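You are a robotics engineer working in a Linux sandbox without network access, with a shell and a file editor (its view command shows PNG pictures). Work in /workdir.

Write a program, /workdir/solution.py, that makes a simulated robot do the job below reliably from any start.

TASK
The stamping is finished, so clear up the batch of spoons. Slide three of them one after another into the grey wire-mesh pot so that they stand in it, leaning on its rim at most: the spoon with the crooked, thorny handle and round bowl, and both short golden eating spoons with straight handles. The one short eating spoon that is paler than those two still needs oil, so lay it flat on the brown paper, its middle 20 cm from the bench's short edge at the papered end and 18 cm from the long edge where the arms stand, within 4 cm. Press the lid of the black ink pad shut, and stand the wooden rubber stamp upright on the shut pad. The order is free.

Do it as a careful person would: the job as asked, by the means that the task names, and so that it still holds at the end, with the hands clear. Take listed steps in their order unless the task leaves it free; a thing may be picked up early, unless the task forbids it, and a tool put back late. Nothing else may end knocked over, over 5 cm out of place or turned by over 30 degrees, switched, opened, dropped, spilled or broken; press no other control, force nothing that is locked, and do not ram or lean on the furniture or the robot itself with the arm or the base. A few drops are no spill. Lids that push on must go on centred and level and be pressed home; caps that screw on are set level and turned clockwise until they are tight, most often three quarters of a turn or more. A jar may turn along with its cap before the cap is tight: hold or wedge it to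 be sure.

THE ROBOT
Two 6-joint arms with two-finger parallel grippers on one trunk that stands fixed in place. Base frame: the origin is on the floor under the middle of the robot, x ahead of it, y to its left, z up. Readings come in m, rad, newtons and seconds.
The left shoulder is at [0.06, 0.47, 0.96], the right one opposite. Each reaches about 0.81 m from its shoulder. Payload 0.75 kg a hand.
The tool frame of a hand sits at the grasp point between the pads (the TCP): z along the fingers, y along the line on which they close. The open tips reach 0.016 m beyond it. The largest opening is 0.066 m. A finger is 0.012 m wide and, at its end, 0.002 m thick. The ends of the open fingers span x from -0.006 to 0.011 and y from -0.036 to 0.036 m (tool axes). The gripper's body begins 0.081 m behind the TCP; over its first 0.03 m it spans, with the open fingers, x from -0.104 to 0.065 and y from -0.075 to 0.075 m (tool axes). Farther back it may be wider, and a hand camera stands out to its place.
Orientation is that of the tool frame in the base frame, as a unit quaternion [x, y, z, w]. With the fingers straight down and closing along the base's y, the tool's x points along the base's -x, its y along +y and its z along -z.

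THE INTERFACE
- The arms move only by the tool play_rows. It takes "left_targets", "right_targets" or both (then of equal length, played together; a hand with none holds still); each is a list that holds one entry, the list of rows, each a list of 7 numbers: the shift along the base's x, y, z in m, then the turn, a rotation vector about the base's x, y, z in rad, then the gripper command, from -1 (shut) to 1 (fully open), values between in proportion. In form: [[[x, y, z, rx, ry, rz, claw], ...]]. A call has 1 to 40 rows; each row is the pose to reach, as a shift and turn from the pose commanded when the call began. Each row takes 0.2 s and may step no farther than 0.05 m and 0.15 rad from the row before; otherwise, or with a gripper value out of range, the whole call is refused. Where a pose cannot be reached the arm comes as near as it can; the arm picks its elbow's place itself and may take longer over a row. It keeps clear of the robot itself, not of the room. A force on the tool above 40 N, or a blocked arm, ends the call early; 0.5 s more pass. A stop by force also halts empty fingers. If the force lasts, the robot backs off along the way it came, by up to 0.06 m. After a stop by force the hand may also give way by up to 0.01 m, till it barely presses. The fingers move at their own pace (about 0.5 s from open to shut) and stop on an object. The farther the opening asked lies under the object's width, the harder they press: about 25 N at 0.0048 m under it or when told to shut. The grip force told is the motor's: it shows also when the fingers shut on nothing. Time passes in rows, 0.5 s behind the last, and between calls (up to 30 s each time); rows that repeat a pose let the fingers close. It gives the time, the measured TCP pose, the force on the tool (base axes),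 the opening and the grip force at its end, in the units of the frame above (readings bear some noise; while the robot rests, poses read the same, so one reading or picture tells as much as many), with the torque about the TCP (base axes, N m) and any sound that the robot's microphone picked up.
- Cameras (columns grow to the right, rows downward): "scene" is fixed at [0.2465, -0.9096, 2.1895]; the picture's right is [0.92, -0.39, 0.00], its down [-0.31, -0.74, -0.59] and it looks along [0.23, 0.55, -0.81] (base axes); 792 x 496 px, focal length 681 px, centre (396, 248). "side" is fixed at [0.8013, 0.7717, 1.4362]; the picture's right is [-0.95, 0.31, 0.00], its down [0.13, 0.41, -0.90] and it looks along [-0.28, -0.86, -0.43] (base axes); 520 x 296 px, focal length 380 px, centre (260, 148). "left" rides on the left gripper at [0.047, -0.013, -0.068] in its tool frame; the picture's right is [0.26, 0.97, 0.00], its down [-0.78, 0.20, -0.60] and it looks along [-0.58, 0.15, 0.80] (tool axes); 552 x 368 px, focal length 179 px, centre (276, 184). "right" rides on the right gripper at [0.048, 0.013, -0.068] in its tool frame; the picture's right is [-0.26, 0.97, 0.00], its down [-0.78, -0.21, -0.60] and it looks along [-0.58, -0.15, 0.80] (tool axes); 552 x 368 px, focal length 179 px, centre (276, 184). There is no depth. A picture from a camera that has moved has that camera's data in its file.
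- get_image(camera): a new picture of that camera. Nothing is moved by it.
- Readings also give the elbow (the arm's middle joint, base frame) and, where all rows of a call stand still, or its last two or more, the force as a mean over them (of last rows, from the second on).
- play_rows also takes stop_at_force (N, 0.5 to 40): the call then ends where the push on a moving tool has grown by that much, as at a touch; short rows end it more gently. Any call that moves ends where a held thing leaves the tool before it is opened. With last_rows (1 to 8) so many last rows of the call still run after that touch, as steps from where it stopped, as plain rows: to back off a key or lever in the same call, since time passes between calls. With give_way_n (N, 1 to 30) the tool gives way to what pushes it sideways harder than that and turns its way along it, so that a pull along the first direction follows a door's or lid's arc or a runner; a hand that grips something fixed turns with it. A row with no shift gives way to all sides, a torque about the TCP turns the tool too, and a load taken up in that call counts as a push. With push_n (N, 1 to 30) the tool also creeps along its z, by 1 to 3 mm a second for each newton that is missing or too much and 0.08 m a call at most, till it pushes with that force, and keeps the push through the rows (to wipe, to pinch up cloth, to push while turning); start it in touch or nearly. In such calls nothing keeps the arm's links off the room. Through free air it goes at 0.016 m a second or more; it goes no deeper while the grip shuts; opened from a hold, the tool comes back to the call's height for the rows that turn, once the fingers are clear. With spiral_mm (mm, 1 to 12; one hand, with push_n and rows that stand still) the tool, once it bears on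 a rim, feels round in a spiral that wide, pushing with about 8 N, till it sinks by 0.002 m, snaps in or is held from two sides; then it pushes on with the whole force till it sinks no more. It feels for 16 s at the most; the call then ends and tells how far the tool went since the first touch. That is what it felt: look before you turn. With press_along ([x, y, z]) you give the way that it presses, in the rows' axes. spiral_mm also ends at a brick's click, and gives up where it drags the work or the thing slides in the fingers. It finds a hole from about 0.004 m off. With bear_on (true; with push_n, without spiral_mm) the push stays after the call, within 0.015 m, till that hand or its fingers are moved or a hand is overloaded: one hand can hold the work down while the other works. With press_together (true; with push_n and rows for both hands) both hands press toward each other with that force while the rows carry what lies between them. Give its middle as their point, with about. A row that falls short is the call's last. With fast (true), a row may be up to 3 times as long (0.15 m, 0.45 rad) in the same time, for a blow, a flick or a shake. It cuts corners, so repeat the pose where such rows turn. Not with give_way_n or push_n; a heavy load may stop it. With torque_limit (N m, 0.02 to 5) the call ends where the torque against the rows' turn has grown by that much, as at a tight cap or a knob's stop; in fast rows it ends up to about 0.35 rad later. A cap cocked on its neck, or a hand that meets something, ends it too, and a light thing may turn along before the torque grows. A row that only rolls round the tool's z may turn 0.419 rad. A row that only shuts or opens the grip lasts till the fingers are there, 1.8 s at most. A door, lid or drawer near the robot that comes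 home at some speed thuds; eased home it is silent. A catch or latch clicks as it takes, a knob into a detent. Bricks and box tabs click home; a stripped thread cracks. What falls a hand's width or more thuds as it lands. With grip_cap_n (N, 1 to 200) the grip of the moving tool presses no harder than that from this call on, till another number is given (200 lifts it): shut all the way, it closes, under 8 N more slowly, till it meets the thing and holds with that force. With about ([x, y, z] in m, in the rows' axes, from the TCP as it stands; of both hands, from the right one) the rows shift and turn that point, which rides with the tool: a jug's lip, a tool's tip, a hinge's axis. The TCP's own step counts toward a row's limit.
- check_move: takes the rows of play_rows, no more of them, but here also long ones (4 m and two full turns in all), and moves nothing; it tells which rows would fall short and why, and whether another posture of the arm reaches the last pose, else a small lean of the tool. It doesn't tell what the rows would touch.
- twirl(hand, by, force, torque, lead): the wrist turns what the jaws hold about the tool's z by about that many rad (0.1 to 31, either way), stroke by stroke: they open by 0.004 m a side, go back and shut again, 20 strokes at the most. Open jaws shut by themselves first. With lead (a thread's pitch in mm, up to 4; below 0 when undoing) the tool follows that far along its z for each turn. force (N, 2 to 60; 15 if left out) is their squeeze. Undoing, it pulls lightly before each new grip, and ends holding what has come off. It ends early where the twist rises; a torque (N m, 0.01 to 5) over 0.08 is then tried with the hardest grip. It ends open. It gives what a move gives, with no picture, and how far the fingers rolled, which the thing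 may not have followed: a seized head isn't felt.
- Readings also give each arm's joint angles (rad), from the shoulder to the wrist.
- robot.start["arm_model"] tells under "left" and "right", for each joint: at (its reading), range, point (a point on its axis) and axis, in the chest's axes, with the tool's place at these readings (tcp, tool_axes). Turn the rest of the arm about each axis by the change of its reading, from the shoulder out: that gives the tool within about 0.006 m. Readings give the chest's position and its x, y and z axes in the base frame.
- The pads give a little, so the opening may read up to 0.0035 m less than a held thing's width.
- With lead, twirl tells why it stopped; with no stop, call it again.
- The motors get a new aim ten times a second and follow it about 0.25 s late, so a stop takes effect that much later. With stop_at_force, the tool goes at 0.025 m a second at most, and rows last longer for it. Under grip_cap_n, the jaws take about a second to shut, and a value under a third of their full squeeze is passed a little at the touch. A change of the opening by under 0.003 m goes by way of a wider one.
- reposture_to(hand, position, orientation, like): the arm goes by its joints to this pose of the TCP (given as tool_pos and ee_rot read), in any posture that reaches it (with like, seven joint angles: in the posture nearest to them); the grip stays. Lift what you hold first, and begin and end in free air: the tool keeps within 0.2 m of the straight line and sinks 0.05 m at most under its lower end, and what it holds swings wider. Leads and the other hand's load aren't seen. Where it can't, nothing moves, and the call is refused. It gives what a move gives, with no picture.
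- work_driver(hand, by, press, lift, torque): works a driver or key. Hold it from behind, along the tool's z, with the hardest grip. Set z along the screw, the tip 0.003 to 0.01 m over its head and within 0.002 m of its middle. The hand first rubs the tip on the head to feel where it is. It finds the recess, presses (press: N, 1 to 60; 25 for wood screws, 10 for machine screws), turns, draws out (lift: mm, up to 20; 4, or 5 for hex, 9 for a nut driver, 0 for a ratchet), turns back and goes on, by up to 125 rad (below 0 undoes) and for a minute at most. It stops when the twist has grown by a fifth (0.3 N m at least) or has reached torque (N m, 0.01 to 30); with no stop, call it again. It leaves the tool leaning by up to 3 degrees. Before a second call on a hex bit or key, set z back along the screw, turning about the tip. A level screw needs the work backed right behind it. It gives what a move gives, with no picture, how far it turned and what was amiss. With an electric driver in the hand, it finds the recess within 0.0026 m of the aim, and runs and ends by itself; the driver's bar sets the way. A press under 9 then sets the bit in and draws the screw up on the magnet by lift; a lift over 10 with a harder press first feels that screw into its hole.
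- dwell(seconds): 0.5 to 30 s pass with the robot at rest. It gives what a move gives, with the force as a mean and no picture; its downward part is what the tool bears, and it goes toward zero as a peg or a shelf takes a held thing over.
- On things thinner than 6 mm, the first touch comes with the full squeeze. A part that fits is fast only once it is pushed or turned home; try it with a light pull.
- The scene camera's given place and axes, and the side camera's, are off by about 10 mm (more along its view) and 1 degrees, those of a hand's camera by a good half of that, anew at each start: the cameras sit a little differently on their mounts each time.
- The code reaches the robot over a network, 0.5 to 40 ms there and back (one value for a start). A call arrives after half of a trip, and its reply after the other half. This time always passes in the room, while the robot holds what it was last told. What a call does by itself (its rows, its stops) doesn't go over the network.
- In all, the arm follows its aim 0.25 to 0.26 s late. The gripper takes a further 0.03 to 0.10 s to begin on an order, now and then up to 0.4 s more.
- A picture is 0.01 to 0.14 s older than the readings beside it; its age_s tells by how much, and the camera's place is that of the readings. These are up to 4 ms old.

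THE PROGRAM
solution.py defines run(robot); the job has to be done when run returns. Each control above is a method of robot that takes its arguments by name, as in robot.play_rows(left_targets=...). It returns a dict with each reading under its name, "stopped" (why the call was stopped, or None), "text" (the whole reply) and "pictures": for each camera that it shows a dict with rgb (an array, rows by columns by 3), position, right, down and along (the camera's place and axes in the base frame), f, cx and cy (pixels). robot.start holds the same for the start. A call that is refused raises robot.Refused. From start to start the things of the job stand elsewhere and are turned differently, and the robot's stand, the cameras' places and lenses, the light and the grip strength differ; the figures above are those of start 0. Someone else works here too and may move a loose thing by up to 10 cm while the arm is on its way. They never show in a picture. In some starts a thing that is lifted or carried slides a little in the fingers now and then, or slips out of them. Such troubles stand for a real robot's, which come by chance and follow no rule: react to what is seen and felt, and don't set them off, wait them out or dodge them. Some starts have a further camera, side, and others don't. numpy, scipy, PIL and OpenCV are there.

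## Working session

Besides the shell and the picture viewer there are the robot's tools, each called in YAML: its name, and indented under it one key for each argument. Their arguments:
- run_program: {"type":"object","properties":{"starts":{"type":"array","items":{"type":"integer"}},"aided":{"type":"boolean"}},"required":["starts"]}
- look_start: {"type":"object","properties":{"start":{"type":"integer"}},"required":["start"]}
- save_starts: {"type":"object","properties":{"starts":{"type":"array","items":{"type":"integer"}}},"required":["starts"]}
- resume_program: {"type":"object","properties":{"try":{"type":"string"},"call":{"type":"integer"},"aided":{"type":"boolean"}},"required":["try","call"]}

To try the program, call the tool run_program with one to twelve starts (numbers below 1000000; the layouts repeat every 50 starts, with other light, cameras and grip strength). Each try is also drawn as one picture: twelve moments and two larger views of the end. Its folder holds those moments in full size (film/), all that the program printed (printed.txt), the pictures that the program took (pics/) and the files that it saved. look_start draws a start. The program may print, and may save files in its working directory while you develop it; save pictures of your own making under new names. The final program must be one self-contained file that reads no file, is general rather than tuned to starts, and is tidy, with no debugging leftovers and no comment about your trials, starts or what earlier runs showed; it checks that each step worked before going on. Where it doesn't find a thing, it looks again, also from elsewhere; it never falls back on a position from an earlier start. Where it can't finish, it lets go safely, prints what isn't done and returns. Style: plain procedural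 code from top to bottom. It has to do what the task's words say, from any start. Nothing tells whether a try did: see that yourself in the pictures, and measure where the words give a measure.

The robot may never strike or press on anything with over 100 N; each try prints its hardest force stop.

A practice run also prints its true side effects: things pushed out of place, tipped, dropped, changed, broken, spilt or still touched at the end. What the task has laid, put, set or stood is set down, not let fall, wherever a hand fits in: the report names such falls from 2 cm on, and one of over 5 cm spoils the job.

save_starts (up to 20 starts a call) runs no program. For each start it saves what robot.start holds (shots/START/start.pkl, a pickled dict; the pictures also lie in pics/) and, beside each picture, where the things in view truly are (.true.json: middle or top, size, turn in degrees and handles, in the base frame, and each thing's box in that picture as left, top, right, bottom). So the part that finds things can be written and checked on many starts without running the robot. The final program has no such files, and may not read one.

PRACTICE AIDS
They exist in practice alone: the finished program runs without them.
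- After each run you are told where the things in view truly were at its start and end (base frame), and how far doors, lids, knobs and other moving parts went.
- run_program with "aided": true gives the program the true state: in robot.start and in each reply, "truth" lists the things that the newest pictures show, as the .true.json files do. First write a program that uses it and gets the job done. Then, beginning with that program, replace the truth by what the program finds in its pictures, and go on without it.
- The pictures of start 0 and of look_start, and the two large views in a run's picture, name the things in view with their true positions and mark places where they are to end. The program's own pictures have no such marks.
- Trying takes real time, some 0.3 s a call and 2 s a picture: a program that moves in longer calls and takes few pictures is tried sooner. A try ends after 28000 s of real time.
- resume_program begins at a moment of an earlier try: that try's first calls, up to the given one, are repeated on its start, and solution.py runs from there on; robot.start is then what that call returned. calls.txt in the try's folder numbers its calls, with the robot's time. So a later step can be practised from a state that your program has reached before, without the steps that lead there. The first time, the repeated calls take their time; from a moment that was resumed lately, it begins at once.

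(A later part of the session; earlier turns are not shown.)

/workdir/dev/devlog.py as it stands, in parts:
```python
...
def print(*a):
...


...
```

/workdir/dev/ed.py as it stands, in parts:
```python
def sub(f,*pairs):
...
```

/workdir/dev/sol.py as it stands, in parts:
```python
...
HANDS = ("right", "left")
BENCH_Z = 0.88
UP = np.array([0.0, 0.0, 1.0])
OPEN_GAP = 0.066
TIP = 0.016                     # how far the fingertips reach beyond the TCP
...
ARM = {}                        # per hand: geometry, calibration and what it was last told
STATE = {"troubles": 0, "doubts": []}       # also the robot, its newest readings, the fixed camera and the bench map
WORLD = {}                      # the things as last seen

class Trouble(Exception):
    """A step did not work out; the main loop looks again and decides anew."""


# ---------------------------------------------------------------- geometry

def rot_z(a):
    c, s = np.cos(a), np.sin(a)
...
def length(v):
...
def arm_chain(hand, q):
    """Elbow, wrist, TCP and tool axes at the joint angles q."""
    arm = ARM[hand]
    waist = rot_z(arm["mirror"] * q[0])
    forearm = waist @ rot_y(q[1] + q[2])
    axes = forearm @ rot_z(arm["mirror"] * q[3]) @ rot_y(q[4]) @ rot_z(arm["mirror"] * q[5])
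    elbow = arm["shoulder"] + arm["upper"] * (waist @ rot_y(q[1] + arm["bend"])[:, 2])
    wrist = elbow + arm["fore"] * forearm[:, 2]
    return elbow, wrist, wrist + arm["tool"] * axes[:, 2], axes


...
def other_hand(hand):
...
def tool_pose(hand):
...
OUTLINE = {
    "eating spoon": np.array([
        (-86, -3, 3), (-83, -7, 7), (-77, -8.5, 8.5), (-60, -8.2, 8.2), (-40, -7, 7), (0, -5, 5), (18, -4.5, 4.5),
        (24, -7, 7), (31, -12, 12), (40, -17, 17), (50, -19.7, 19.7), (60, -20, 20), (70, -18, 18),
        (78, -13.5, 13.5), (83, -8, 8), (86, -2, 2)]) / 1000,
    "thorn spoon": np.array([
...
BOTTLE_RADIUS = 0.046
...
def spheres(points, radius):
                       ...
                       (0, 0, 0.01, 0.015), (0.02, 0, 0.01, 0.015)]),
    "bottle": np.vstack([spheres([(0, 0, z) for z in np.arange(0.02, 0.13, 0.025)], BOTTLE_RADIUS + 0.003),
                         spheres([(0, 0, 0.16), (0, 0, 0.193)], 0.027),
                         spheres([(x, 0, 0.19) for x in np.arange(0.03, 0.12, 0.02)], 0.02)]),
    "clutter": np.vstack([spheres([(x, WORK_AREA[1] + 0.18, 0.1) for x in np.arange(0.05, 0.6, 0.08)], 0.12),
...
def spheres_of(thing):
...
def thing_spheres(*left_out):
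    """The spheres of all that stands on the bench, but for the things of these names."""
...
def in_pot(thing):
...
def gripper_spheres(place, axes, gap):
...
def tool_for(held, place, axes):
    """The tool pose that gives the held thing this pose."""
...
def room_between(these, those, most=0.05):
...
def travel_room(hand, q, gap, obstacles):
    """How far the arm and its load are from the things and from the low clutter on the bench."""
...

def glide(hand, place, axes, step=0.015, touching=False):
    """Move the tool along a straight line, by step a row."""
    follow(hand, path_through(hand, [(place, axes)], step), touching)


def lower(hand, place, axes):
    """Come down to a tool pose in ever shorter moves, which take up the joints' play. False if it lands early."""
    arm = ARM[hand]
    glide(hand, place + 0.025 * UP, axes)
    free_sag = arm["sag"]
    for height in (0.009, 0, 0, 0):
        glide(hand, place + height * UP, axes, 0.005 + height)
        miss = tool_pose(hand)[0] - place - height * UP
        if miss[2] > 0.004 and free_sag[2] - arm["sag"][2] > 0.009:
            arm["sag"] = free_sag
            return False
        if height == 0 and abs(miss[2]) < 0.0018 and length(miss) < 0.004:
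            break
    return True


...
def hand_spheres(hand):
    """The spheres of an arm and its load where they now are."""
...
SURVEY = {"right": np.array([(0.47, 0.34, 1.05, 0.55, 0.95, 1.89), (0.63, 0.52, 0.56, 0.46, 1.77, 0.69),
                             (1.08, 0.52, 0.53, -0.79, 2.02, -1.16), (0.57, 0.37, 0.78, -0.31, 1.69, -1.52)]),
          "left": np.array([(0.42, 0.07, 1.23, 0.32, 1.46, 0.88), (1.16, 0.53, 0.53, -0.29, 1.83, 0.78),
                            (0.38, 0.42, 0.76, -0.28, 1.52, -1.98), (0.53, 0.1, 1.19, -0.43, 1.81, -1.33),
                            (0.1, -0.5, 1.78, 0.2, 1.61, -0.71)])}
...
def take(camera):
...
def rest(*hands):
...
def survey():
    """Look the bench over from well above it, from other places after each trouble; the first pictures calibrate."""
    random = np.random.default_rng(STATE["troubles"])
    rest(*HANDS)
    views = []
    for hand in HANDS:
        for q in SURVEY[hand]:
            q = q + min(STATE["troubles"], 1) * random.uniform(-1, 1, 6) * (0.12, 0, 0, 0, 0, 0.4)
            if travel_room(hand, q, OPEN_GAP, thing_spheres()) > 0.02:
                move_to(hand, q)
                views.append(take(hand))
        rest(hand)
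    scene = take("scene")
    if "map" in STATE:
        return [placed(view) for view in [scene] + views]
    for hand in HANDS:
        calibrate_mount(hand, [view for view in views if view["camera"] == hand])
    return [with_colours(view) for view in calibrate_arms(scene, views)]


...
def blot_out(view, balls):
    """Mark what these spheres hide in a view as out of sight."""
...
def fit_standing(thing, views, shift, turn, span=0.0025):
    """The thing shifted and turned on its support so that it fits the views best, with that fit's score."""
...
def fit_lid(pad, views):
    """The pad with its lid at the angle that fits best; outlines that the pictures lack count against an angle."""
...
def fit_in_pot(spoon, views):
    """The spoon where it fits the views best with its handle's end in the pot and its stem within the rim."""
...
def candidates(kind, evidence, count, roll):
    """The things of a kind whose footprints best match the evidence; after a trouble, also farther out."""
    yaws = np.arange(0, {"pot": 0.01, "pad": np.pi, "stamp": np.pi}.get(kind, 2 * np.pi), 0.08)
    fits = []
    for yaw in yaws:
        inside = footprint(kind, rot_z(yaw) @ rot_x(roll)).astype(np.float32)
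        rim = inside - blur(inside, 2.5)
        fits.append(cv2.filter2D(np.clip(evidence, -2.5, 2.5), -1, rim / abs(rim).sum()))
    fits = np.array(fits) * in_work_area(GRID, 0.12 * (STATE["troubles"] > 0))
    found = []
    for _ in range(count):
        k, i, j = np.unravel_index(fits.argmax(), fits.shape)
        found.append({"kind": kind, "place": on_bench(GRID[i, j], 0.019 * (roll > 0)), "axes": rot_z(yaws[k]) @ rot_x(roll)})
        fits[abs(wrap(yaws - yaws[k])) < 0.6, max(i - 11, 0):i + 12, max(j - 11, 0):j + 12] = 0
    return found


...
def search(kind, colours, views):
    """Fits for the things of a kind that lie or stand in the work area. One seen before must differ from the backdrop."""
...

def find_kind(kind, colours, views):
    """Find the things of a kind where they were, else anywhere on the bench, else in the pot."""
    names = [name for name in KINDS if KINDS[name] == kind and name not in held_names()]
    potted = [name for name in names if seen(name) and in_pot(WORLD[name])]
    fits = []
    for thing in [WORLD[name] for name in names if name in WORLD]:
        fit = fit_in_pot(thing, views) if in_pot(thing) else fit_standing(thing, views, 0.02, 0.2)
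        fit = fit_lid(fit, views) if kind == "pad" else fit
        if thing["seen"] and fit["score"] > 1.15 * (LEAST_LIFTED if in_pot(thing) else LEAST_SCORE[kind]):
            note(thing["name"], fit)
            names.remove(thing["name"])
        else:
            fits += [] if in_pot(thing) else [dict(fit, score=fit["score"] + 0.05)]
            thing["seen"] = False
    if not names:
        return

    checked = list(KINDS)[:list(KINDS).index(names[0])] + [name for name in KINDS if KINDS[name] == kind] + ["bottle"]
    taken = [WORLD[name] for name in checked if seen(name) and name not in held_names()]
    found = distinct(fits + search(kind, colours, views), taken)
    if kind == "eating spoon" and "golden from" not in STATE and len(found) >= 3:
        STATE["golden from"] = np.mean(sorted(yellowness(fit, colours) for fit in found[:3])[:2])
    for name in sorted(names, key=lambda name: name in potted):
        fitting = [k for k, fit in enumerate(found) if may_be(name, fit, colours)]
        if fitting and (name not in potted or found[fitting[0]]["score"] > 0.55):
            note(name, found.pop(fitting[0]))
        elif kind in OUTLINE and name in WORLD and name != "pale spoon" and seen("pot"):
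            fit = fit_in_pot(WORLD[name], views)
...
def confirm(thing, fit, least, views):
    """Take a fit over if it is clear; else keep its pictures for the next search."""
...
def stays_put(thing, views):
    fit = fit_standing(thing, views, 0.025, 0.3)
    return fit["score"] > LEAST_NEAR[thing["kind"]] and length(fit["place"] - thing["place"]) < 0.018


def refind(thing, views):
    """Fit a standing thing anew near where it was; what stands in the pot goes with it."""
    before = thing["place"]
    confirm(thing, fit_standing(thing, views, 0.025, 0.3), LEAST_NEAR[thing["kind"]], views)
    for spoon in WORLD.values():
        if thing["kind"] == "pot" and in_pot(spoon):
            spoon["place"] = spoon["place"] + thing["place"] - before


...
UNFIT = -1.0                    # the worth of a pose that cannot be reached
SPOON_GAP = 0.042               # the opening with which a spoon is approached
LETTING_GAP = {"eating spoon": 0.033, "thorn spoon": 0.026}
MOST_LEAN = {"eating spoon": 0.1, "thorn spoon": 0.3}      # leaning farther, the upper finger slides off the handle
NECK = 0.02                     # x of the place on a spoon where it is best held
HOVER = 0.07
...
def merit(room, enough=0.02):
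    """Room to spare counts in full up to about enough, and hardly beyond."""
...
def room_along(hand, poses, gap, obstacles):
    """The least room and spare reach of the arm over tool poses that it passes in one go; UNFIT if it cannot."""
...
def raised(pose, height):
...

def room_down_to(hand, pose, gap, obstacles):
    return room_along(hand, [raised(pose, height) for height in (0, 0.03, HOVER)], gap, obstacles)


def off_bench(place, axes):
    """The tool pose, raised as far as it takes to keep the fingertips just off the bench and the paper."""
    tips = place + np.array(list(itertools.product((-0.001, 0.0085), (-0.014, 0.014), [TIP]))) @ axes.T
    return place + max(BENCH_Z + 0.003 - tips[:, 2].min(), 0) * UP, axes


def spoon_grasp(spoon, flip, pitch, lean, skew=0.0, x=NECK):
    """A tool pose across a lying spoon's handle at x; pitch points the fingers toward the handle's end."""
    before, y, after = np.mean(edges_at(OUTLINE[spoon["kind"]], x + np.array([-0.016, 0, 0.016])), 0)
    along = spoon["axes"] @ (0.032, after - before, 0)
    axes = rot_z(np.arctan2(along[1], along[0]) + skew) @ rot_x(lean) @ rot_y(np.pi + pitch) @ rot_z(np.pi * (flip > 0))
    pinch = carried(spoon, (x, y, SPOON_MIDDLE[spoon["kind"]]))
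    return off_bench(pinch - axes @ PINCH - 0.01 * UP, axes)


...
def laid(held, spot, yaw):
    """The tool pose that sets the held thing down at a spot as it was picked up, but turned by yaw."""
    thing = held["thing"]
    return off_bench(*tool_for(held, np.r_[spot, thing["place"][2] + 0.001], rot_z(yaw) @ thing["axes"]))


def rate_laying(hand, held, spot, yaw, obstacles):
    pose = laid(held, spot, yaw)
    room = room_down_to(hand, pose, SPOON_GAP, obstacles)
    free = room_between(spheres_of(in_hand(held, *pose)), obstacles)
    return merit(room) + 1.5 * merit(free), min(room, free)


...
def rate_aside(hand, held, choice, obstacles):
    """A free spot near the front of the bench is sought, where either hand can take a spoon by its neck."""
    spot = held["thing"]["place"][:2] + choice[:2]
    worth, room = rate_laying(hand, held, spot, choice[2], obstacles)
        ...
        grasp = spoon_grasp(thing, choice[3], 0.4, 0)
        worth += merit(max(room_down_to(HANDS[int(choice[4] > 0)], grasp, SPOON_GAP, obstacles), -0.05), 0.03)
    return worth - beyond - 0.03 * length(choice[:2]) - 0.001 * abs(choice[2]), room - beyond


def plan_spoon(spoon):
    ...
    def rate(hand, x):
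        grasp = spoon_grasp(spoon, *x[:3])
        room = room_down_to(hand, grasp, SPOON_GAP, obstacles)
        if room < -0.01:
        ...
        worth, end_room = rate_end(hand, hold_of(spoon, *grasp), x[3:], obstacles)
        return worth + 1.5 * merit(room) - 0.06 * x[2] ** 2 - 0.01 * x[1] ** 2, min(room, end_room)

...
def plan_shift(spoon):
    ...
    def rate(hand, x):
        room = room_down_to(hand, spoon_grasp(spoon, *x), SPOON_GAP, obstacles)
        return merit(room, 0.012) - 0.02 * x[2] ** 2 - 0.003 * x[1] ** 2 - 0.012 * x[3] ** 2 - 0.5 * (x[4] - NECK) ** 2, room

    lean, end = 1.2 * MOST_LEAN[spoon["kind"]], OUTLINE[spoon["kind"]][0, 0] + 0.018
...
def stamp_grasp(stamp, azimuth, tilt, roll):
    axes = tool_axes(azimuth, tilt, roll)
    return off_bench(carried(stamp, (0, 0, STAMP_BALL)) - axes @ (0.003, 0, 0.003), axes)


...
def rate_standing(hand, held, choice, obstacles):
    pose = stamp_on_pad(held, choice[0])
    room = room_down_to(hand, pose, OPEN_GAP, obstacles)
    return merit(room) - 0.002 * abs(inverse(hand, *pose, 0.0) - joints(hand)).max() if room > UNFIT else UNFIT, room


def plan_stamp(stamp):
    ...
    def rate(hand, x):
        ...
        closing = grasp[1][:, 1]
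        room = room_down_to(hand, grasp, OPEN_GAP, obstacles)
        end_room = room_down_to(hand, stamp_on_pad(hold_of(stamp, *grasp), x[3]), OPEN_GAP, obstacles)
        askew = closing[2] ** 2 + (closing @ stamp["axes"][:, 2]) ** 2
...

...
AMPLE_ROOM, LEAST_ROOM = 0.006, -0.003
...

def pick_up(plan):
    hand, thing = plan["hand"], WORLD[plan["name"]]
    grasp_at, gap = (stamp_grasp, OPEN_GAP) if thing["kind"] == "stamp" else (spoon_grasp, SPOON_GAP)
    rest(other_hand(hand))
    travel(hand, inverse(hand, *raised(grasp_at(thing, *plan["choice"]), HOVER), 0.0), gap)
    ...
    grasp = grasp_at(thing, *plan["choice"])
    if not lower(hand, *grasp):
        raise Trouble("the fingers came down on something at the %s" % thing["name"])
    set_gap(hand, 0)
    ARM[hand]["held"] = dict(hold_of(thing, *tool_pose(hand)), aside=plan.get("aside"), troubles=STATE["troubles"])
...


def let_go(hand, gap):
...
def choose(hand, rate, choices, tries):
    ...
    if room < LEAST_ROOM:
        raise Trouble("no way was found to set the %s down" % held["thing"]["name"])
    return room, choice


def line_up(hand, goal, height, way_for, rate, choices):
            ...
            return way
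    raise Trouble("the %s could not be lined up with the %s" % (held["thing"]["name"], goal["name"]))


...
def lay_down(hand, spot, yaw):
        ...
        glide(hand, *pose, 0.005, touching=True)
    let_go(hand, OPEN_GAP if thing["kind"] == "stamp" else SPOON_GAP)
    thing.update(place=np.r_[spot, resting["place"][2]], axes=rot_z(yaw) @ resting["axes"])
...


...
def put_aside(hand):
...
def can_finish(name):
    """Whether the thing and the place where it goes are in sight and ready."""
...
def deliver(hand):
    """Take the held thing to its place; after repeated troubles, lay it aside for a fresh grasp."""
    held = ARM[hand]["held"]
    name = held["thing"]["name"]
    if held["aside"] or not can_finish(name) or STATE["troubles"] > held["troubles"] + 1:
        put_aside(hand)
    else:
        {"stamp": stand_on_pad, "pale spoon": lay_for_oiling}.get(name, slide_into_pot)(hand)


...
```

View /tmp/a.png

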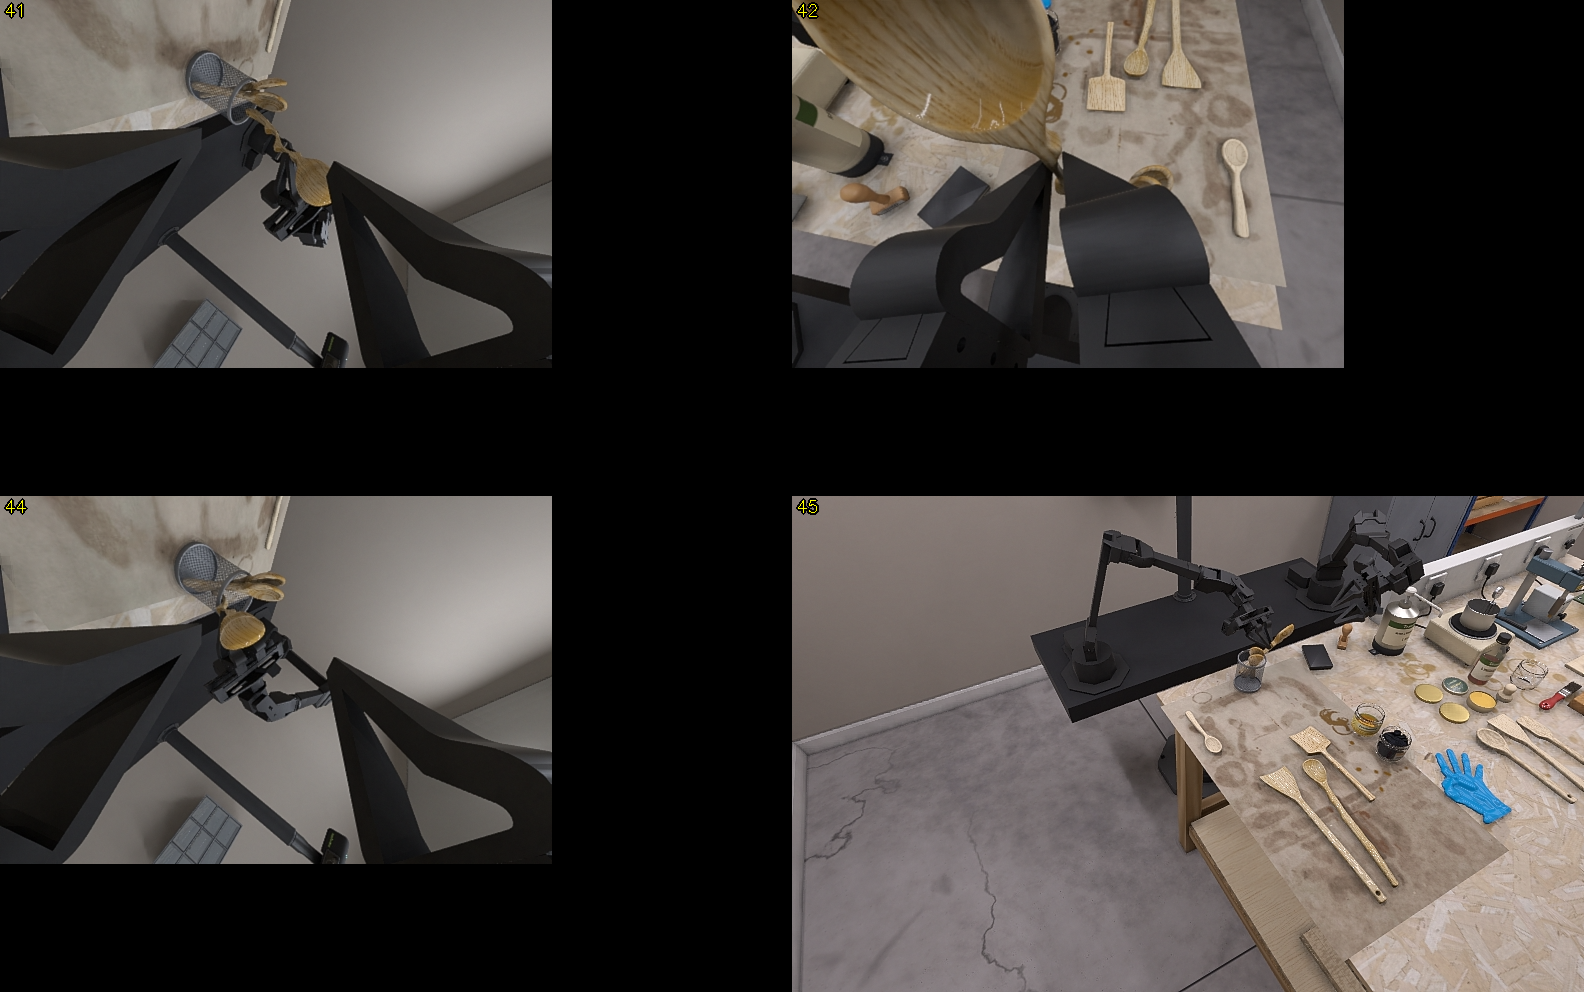

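```bash
cd /workdir/dev; cat > /tmp/e.py <<'E'
from ed import sub
sub('parts/10_head.py','''class Trouble(Exception):
    """A step did not work out; the main loop looks again and decides anew."""
''','''class Trouble(Exception):
    """A step did not work out; the main loop looks again and decides anew."""


class Cramped(Trouble):
    """The held thing cannot be brought to its place with this grasp."""
''')
sub('parts/25_shapes.py','''spheres([(0, 0, z) for z in np.arange(0.02, 0.13, 0.025)], BOTTLE_RADIUS + 0.003),
                         spheres([(0, 0, 0.16), (0, 0, 0.193)], 0.027),
                         spheres([(x, 0, 0.19) for x in np.arange(0.03, 0.12, 0.02)], 0.02)]),''','''spheres([(0, 0, z) for z in np.arange(0.02, 0.13, 0.025)], BOTTLE_RADIUS + 0.009),
                         spheres([(0, 0, 0.16), (0, 0, 0.193)], 0.032),
                         spheres([(x, 0, 0.19) for x in np.arange(0.03, 0.12, 0.02)], 0.025)]),''')
sub('parts/30_move.py','def glide(hand, place, axes, step=0.015, touching=False):','def glide(hand, place, axes, step=0.009, touching=False):',
'''    arm = ARM[hand]
    glide(hand, place + 0.025 * UP, axes)
    free_sag = arm["sag"]
    for height in (0.009, 0, 0, 0):
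        glide(hand, place + height * UP, axes, 0.005 + height)
''','''    arm = ARM[hand]
    free_sag = arm["sag"]
    for height in (0.022, 0.009, 0, 0, 0):
        glide(hand, place + height * UP, axes, 0.006)
''','''        if height == 0 and abs(miss[2]) < 0.0018 and length(miss) < 0.004:
            break
    return True
''','''        if height == 0 and -0.002 < miss[2] < 0.0012 and length(miss) < 0.004:
            break
    return True
''')
sub('parts/35_survey.py','''    """Look the bench over from well above it, from other places after each trouble; the first pictures calibrate."""
    random = np.random.default_rng(STATE["troubles"])
    rest(*HANDS)
    views = []
    for hand in HANDS:
        for q in SURVEY[hand]:
            q = q + min(STATE["troubles"], 1) * random.uniform(-1, 1, 6) * (0.12, 0, 0, 0, 0, 0.4)
            if travel_room(hand, q, OPEN_GAP, thing_spheres()) > 0.02:
''','''    """Look the bench over with the empty hands, from other places after each trouble; the first pictures calibrate."""
    random = np.random.default_rng(STATE["troubles"])
    empty = [hand for hand in HANDS if not ARM[hand]["held"]]
    rest(*empty)
    views = [take(hand) for hand in HANDS if hand not in empty]
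    for hand in empty:
        obstacles = np.vstack([thing_spheres(), hand_spheres(other_hand(hand)) + (0, 0, 0, 0.02)])
        for q in SURVEY[hand]:
            q = q + min(STATE["troubles"], 1) * random.uniform(-1, 1, 6) * (0.12, 0, 0, 0, 0, 0.4)
            if travel_room(hand, q, OPEN_GAP, obstacles) > 0.02:
''')
sub('parts/45_find.py','''def find_kind(kind, colours, views):
    """Find the things of a kind where they were, else anywhere on the bench, else in the pot."""
''','''def past_pot(views):
    """The views less what the spoons in the pot hide."""
    hiding = [spheres_of(thing) + (0, 0, 0, 0.004) for thing in WORLD.values() if in_pot(thing) and thing["seen"]]
    return [blot_out(view, np.vstack(hiding)) for view in views] if hiding else views


def find_kind(kind, colours, views):
    """Find the things of a kind where they were, else anywhere on the bench, else in the pot."""
''','''    fits = []
    for thing in [WORLD[name] for name in names if name in WORLD]:
        fit = fit_in_pot(thing, views) if in_pot(thing) else fit_standing(thing, views, 0.02, 0.2)
        fit = fit_lid(fit, views) if kind == "pad" else fit
''','''    fits, clear = [], past_pot(views)
    for thing in [WORLD[name] for name in names if name in WORLD]:
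        fit = fit_in_pot(thing, views) if in_pot(thing) else fit_standing(thing, clear, 0.02, 0.2)
        fit = fit_lid(fit, clear) if kind == "pad" else fit
''','''search(kind, colours, views), taken)''','''search(kind, colours, past_pot(views)), taken)''',
'''    fit = fit_standing(thing, views, 0.025, 0.3)
    return''','''    fit = fit_standing(thing, past_pot(views), 0.025, 0.3)
    return''','''confirm(thing, fit_standing(thing, views, 0.025, 0.3)''','''confirm(thing, fit_standing(thing, past_pot(views), 0.025, 0.3)''')
sub('parts/50_plan.py','''SPOON_GAP = 0.042               # the opening with which a spoon is approached
LETTING_GAP = {"eating spoon": 0.033, "thorn spoon": 0.026}
''','''TAKING_GAP = {"eating spoon": 0.042, "thorn spoon": 0.032, "stamp": OPEN_GAP}
LETTING_GAP = {"eating spoon": 0.033, "thorn spoon": 0.026}         # over the pot
''','''def room_down_to(hand, pose, gap, obstacles):
    return room_along(hand, [raised(pose, height) for height in (0, 0.03, HOVER)], gap, obstacles)


def off_bench(place, axes):
    """The tool pose, raised as far as it takes to keep the fingertips just off the bench and the paper."""
    tips = place + np.array(list(itertools.product((-0.001, 0.0085), (-0.014, 0.014), [TIP]))) @ axes.T
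    return place + max(BENCH_Z + 0.003 - tips[:, 2].min(), 0) * UP, axes
''','''def room_down_to(hand, pose, thing, obstacles):
    return room_along(hand, [raised(pose, height) for height in (0, 0.03, HOVER)], TAKING_GAP[thing["kind"]], obstacles)


def off_bench(place, axes, gap):
    """The tool pose, raised as far as it takes to keep the fingertips just off the bench and the paper."""
    tips = place + np.array(list(itertools.product((-0.001, 0.0085), (-gap / 2, gap / 2), [TIP]))) @ axes.T
    return place + max(BENCH_Z + 0.0045 - tips[:, 2].min(), 0) * UP, axes
''','''- 0.01 * UP, axes)''','''- 0.01 * UP, axes, TAKING_GAP[spoon["kind"]])''',
'''    return off_bench(*tool_for(held, np.r_[spot, thing["place"][2] + 0.001], rot_z(yaw) @ thing["axes"]))''',
'''    return tool_for(held, np.r_[spot, thing["place"][2] + 0.0015], rot_z(yaw) @ thing["axes"])''',
'''room_down_to(hand, pose, SPOON_GAP, obstacles)''','''room_down_to(hand, pose, held["thing"], obstacles)''',
'''grasp, SPOON_GAP, obstacles), -0.05)''','''grasp, thing, obstacles), -0.05)''',
'''room_down_to(hand, grasp, SPOON_GAP, obstacles)''','''room_down_to(hand, grasp, spoon, obstacles)''',
'''- 0.06 * x[2] ** 2 - 0.01 * x[1] ** 2''','''- 0.005 * (x[2] / lean) ** 2 - 0.01 * x[1] ** 2''',
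'''spoon_grasp(spoon, *x), SPOON_GAP, obstacles)
        return merit(room, 0.012) - 0.02 * x[2] ** 2 - 0.003 * x[1] ** 2 - 0.012 * x[3] ** 2 - 0.5 * (x[4] - NECK) ** 2, room
''','''spoon_grasp(spoon, *x), spoon, obstacles)
        awkward = 0.003 * (x[1] ** 2 + (x[2] / lean) ** 2) + 0.012 * x[3] ** 2 + 0.5 * (x[4] - NECK) ** 2
        return merit(room, 0.012) - awkward, room
''','''(0.003, 0, 0.003), axes)''','''(0.003, 0, 0.003), axes, OPEN_GAP)''',
'''    room = room_down_to(hand, pose, OPEN_GAP, obstacles)''','''    room = room_down_to(hand, pose, held["thing"], obstacles)''',
'''room_down_to(hand, grasp, OPEN_GAP, obstacles)''','''room_down_to(hand, grasp, stamp, obstacles)''',
'''x[3]), OPEN_GAP, obstacles)''','''x[3]), stamp, obstacles)''')
sub('parts/60_steps.py','''def pick_up(plan):
    hand, thing = plan["hand"], WORLD[plan["name"]]
    grasp_at, gap = (stamp_grasp, OPEN_GAP) if thing["kind"] == "stamp" else (spoon_grasp, SPOON_GAP)
''','''def feel_for_bench(hand, place, axes):
    """Touch the bench lightly with the open fingertips, then bring them to just that height without pressing."""
    glide(hand, place - 0.008 * UP, axes, 0.004, touching=True)
    felt = tool_pose(hand)[0][2] - place[2]
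    return felt < 0.002 and lower(hand, place + felt * UP, axes)


def pick_up(plan):
    hand, thing = plan["hand"], WORLD[plan["name"]]
    grasp_at, gap = stamp_grasp if thing["kind"] == "stamp" else spoon_grasp, TAKING_GAP[thing["kind"]]
''','''    if not lower(hand, *grasp):
        raise Trouble("the fingers came down on something at the %s" % thing["name"])
''','''    if room_between(gripper_spheres(*grasp, gap), thing_spheres(thing["name"])) < LEAST_ROOM:
        raise Trouble("there is no room for the hand at the %s" % thing["name"])
    if not lower(hand, *grasp) or (thing["kind"] in OUTLINE and not feel_for_bench(hand, *grasp)):
        raise Trouble("the fingers came down on something at the %s" % thing["name"])
''','''        raise Trouble("no way was found to set''','''        raise Cramped("no way was found to set''',
'''    raise Trouble("the %s could not be lined up''','''    raise Cramped("the %s could not be lined up''',
'''let_go(hand, OPEN_GAP if thing["kind"] == "stamp" else SPOON_GAP)''','''let_go(hand, TAKING_GAP[thing["kind"]])''')
sub('parts/70_main.py','''    """Take the held thing to its place; after repeated troubles, lay it aside for a fresh grasp."""
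    held = ARM[hand]["held"]
    name = held["thing"]["name"]
    if held["aside"] or not can_finish(name) or STATE["troubles"] > held["troubles"] + 1:
        put_aside(hand)
    else:
        {"stamp": stand_on_pad, "pale spoon": lay_for_oiling}.get(name, slide_into_pot)(hand)
''','''    """Take the held thing to its place; if that is cramped or has failed twice, lay it aside for a fresh grasp."""
    held = ARM[hand]["held"]
    name = held["thing"]["name"]
    if not held["aside"] and can_finish(name) and STATE["troubles"] < held["troubles"] + 2:
        try:
            {"stamp": stand_on_pad, "pale spoon": lay_for_oiling}.get(name, slide_into_pot)(hand)
        except Cramped as trouble:
            print("Taking a fresh grasp:", trouble)
    if ARM[hand]["held"]:
        rest(other_hand(hand))
        put_aside(hand)
''')
E
python3 - < /tmp/e.py; grep -n "SPOON_GAP" parts/*.py *.py | grep -v "^sol.py\|v1_"; cat t_order.py; cat aid.py
```

```text
phys1.py:44:            travel(hand, inverse(hand, *raised(grasp, HOVER)), SPOON_GAP)
t_plan.py:12:        print(s,k[:6],h[0],'%.3f'%v,np.degrees(x[1:6]).round(),(x[6:]*1000).round(),'flip',int(x[0]>0),'rooms',np.round(1000*np.array([S.room_along(h,[g],S.SPOON_GAP,ob),S.room_along(h,way,S.LETTING_GAP[sp['kind']],ob),S.room_between(B[:3].reshape(-1,4),ob),S.room_between(B[3:].reshape(-1,4),ob)])),'%.1fs'%(time.time()-t0))
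from util import *
import sol as S, time, sys
for s in map(int,sys.argv[1:]):
    st=load(s); S.STATE['readings']=st; S.set_up_arms(st); S.STATE['troubles']=0
    W=S.WORLD; W.clear(); W.update(S.world_from_truth(truth(s)))
    S.STATE['corner']=c=np.array([t for t in truth(s) if t['name'].startswith('paper')][0]['top'][:2])+(-.26,-.04)-(.18,.2)
    S.note('clutter',{"kind": "clutter", "place": S.on_bench(c), "axes": np.eye(3)})
    out=[]; begun=[]
    def tag(p): return '%s%s%s%.0f'%(p['name'][:2],p['hand'][0].upper(),'~' if p.get('aside') else '',p['room']*1000)
    def shut(p): out.append(tag(p)); W['pad']['lid']=0
    def pick(p):
        t=W[p['name']]; h=p['hand']; out.append(tag(p))
        if p['name']=='stamp': t['place']=S.carried(W['pad'],(0,0,.017)); return
        held=S.ARM[h]['held']=S.hold_of(t,*S.spoon_grasp(t,*p['choice']))
        try:
            if p.get('aside'):
                r,x=S.choose(h,S.rate_aside,S.ASIDE_CHOICES,1500); t.update(place=S.on_bench(t['place'][:2]+x[:2]),axes=S.rot_z(x[2])@t['axes']); out.append('%s>%s%.0f'%(p['choice'].round(2).tolist(),x[:3].round(2).tolist(),r*1000))
            elif p['name']=='pale spoon':
                r,x=S.choose(h,S.rate_oiling,S.OILING_CHOICES,480); t.update(place=S.on_bench(c+S.OILING_SPOT+x[:2]),axes=S.rot_z(x[2])@t['axes'])
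            else:
                r,x=S.choose(h,S.rate_potting,S.POT_CHOICES,900); o=-.025; lean=np.arctan2(np.sqrt(.034**2-x[4]**2)-o,.093)
                t['place'],t['axes']=S.spoon_in_pot(t['kind'],x[0],lean,x[2],o,x[4])
                if r<.006: out.append('(%.0f)'%(r*1000))
        finally: S.ARM[h]['held']=None
    S.shut_lid,S.pick_up=shut,pick
    while S.undone() and S.STATE['troubles']<3:
        try: S.begin_next(begun)
        except S.Trouble as e: out.append('!'+str(e)[:12]); S.STATE['troubles']+=1
    print(s,' '.join(out),S.undone() or '',flush=True)


# ---- dev only: the world from the truth
def truth_axes(t):
    return rot_z(np.radians(t.get("yaw") or 0))


def world_from_truth(T):
    W = {}
    n = 0
    for t in T:
        name = t["name"]
        if "centre" not in t: continue
        c = np.array(t["centre"], float)
        if name in ("round thorn spoon", "sanded eating spoon", "finished eating spoon"):
            kind = "thorn spoon" if "thorn" in name else "eating spoon"
            key = "thorn spoon" if "thorn" in name else "pale spoon" if "sanded" in name else ("other golden spoon", "golden spoon")[(n := n + 1) % 2]
            W[key] = {"kind": kind, "place": on_bench(c), "axes": truth_axes(t), "true": t}
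        if name == "brush pot": W["pot"] = {"kind": "pot", "place": on_bench(c), "axes": np.eye(3)}
        if name == "rubber stamp": W["stamp"] = {"kind": "stamp", "place": np.r_[c[:2], t["foot_top_z"][0]], "axes": truth_axes(t)}
        if name == "oil pump": W["bottle"] = {"kind": "bottle", "place": on_bench(c - (0.024, 0, 0)), "axes": np.eye(3)}
        if name == "ink pad":
            W["pad"] = {"kind": "pad", "place": on_bench(c), "axes": rot_z(np.radians(t["yaw"] + 90)), "lid": 1.75}
    for t in T:
        if t["name"] == "ink pad lid" and "pad" in W:
            W["pad"]["lid"] = np.radians(t["now"])
            if (np.array(t["pivot"]) - W["pad"]["place"]) @ W["pad"]["axes"][:, 0] < 0: W["pad"]["axes"] = W["pad"]["axes"] @ rot_z(np.pi)
    for k in W: W[k].update(name=k, seen=True)
    return W
```

```bash
cd /workdir/dev && ./build.sh && wc -l parts/*.py && cat build.sh && cat t_order.py
```

```text
  191 parts/10_head.py
  235 parts/20_camera.py
  166 parts/25_shapes.py
  156 parts/30_move.py
   56 parts/35_survey.py
  203 parts/40_fit.py
  262 parts/45_find.py
  253 parts/50_plan.py
  202 parts/60_steps.py
  115 parts/70_main.py
 1839 total
#!/bin/bash
cd /workdir/dev; cat parts/[0-9]*.py > ../solution.py; cat ../solution.py aid.py > sol.py
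for f in "$@"; do cat $f >> ../solution.py; done
from util import *
import sol as S, time, sys
for s in map(int,sys.argv[1:]):
    st=load(s); S.STATE['readings']=st; S.set_up_arms(st); S.STATE['troubles']=0
    W=S.WORLD; W.clear(); W.update(S.world_from_truth(truth(s)))
    S.STATE['corner']=c=np.array([t for t in truth(s) if t['name'].startswith('paper')][0]['top'][:2])+(-.26,-.04)-(.18,.2)
    S.note('clutter',{"kind": "clutter", "place": S.on_bench(c), "axes": np.eye(3)})
    out=[]; begun=[]
    def tag(p): return '%s%s%s%.0f'%(p['name'][:2],p['hand'][0].upper(),'~' if p.get('aside') else '',p['room']*1000)
    def shut(p): out.append(tag(p)); W['pad']['lid']=0
    def pick(p):
        t=W[p['name']]; h=p['hand']; out.append(tag(p))
        if p['name']=='stamp': t['place']=S.carried(W['pad'],(0,0,.017)); return
        held=S.ARM[h]['held']=S.hold_of(t,*S.spoon_grasp(t,*p['choice']))
        try:
            if p.get('aside'):
                r,x=S.choose(h,S.rate_aside,S.ASIDE_CHOICES,1500); t.update(place=S.on_bench(t['place'][:2]+x[:2]),axes=S.rot_z(x[2])@t['axes']); out.append('%s>%s%.0f'%(p['choice'].round(2).tolist(),x[:3].round(2).tolist(),r*1000))
            elif p['name']=='pale spoon':
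                r,x=S.choose(h,S.rate_oiling,S.OILING_CHOICES,480); t.update(place=S.on_bench(c+S.OILING_SPOT+x[:2]),axes=S.rot_z(x[2])@t['axes'])
            else:
                r,x=S.choose(h,S.rate_potting,S.POT_CHOICES,900); o=-.025; lean=np.arctan2(np.sqrt(.034**2-x[4]**2)-o,.093)
                t['place'],t['axes']=S.spoon_in_pot(t['kind'],x[0],lean,x[2],o,x[4])
                if r<.006: out.append('(%.0f)'%(r*1000))
        finally: S.ARM[h]['held']=None
    S.shut_lid,S.pick_up=shut,pick
    while S.undone() and S.STATE['troubles']<3:
        try: S.begin_next(begun)
        except S.Trouble as e: out.append('!'+str(e)[:12]); S.STATE['troubles']+=1
    print(s,' '.join(out),S.undone() or '',flush=True)
```

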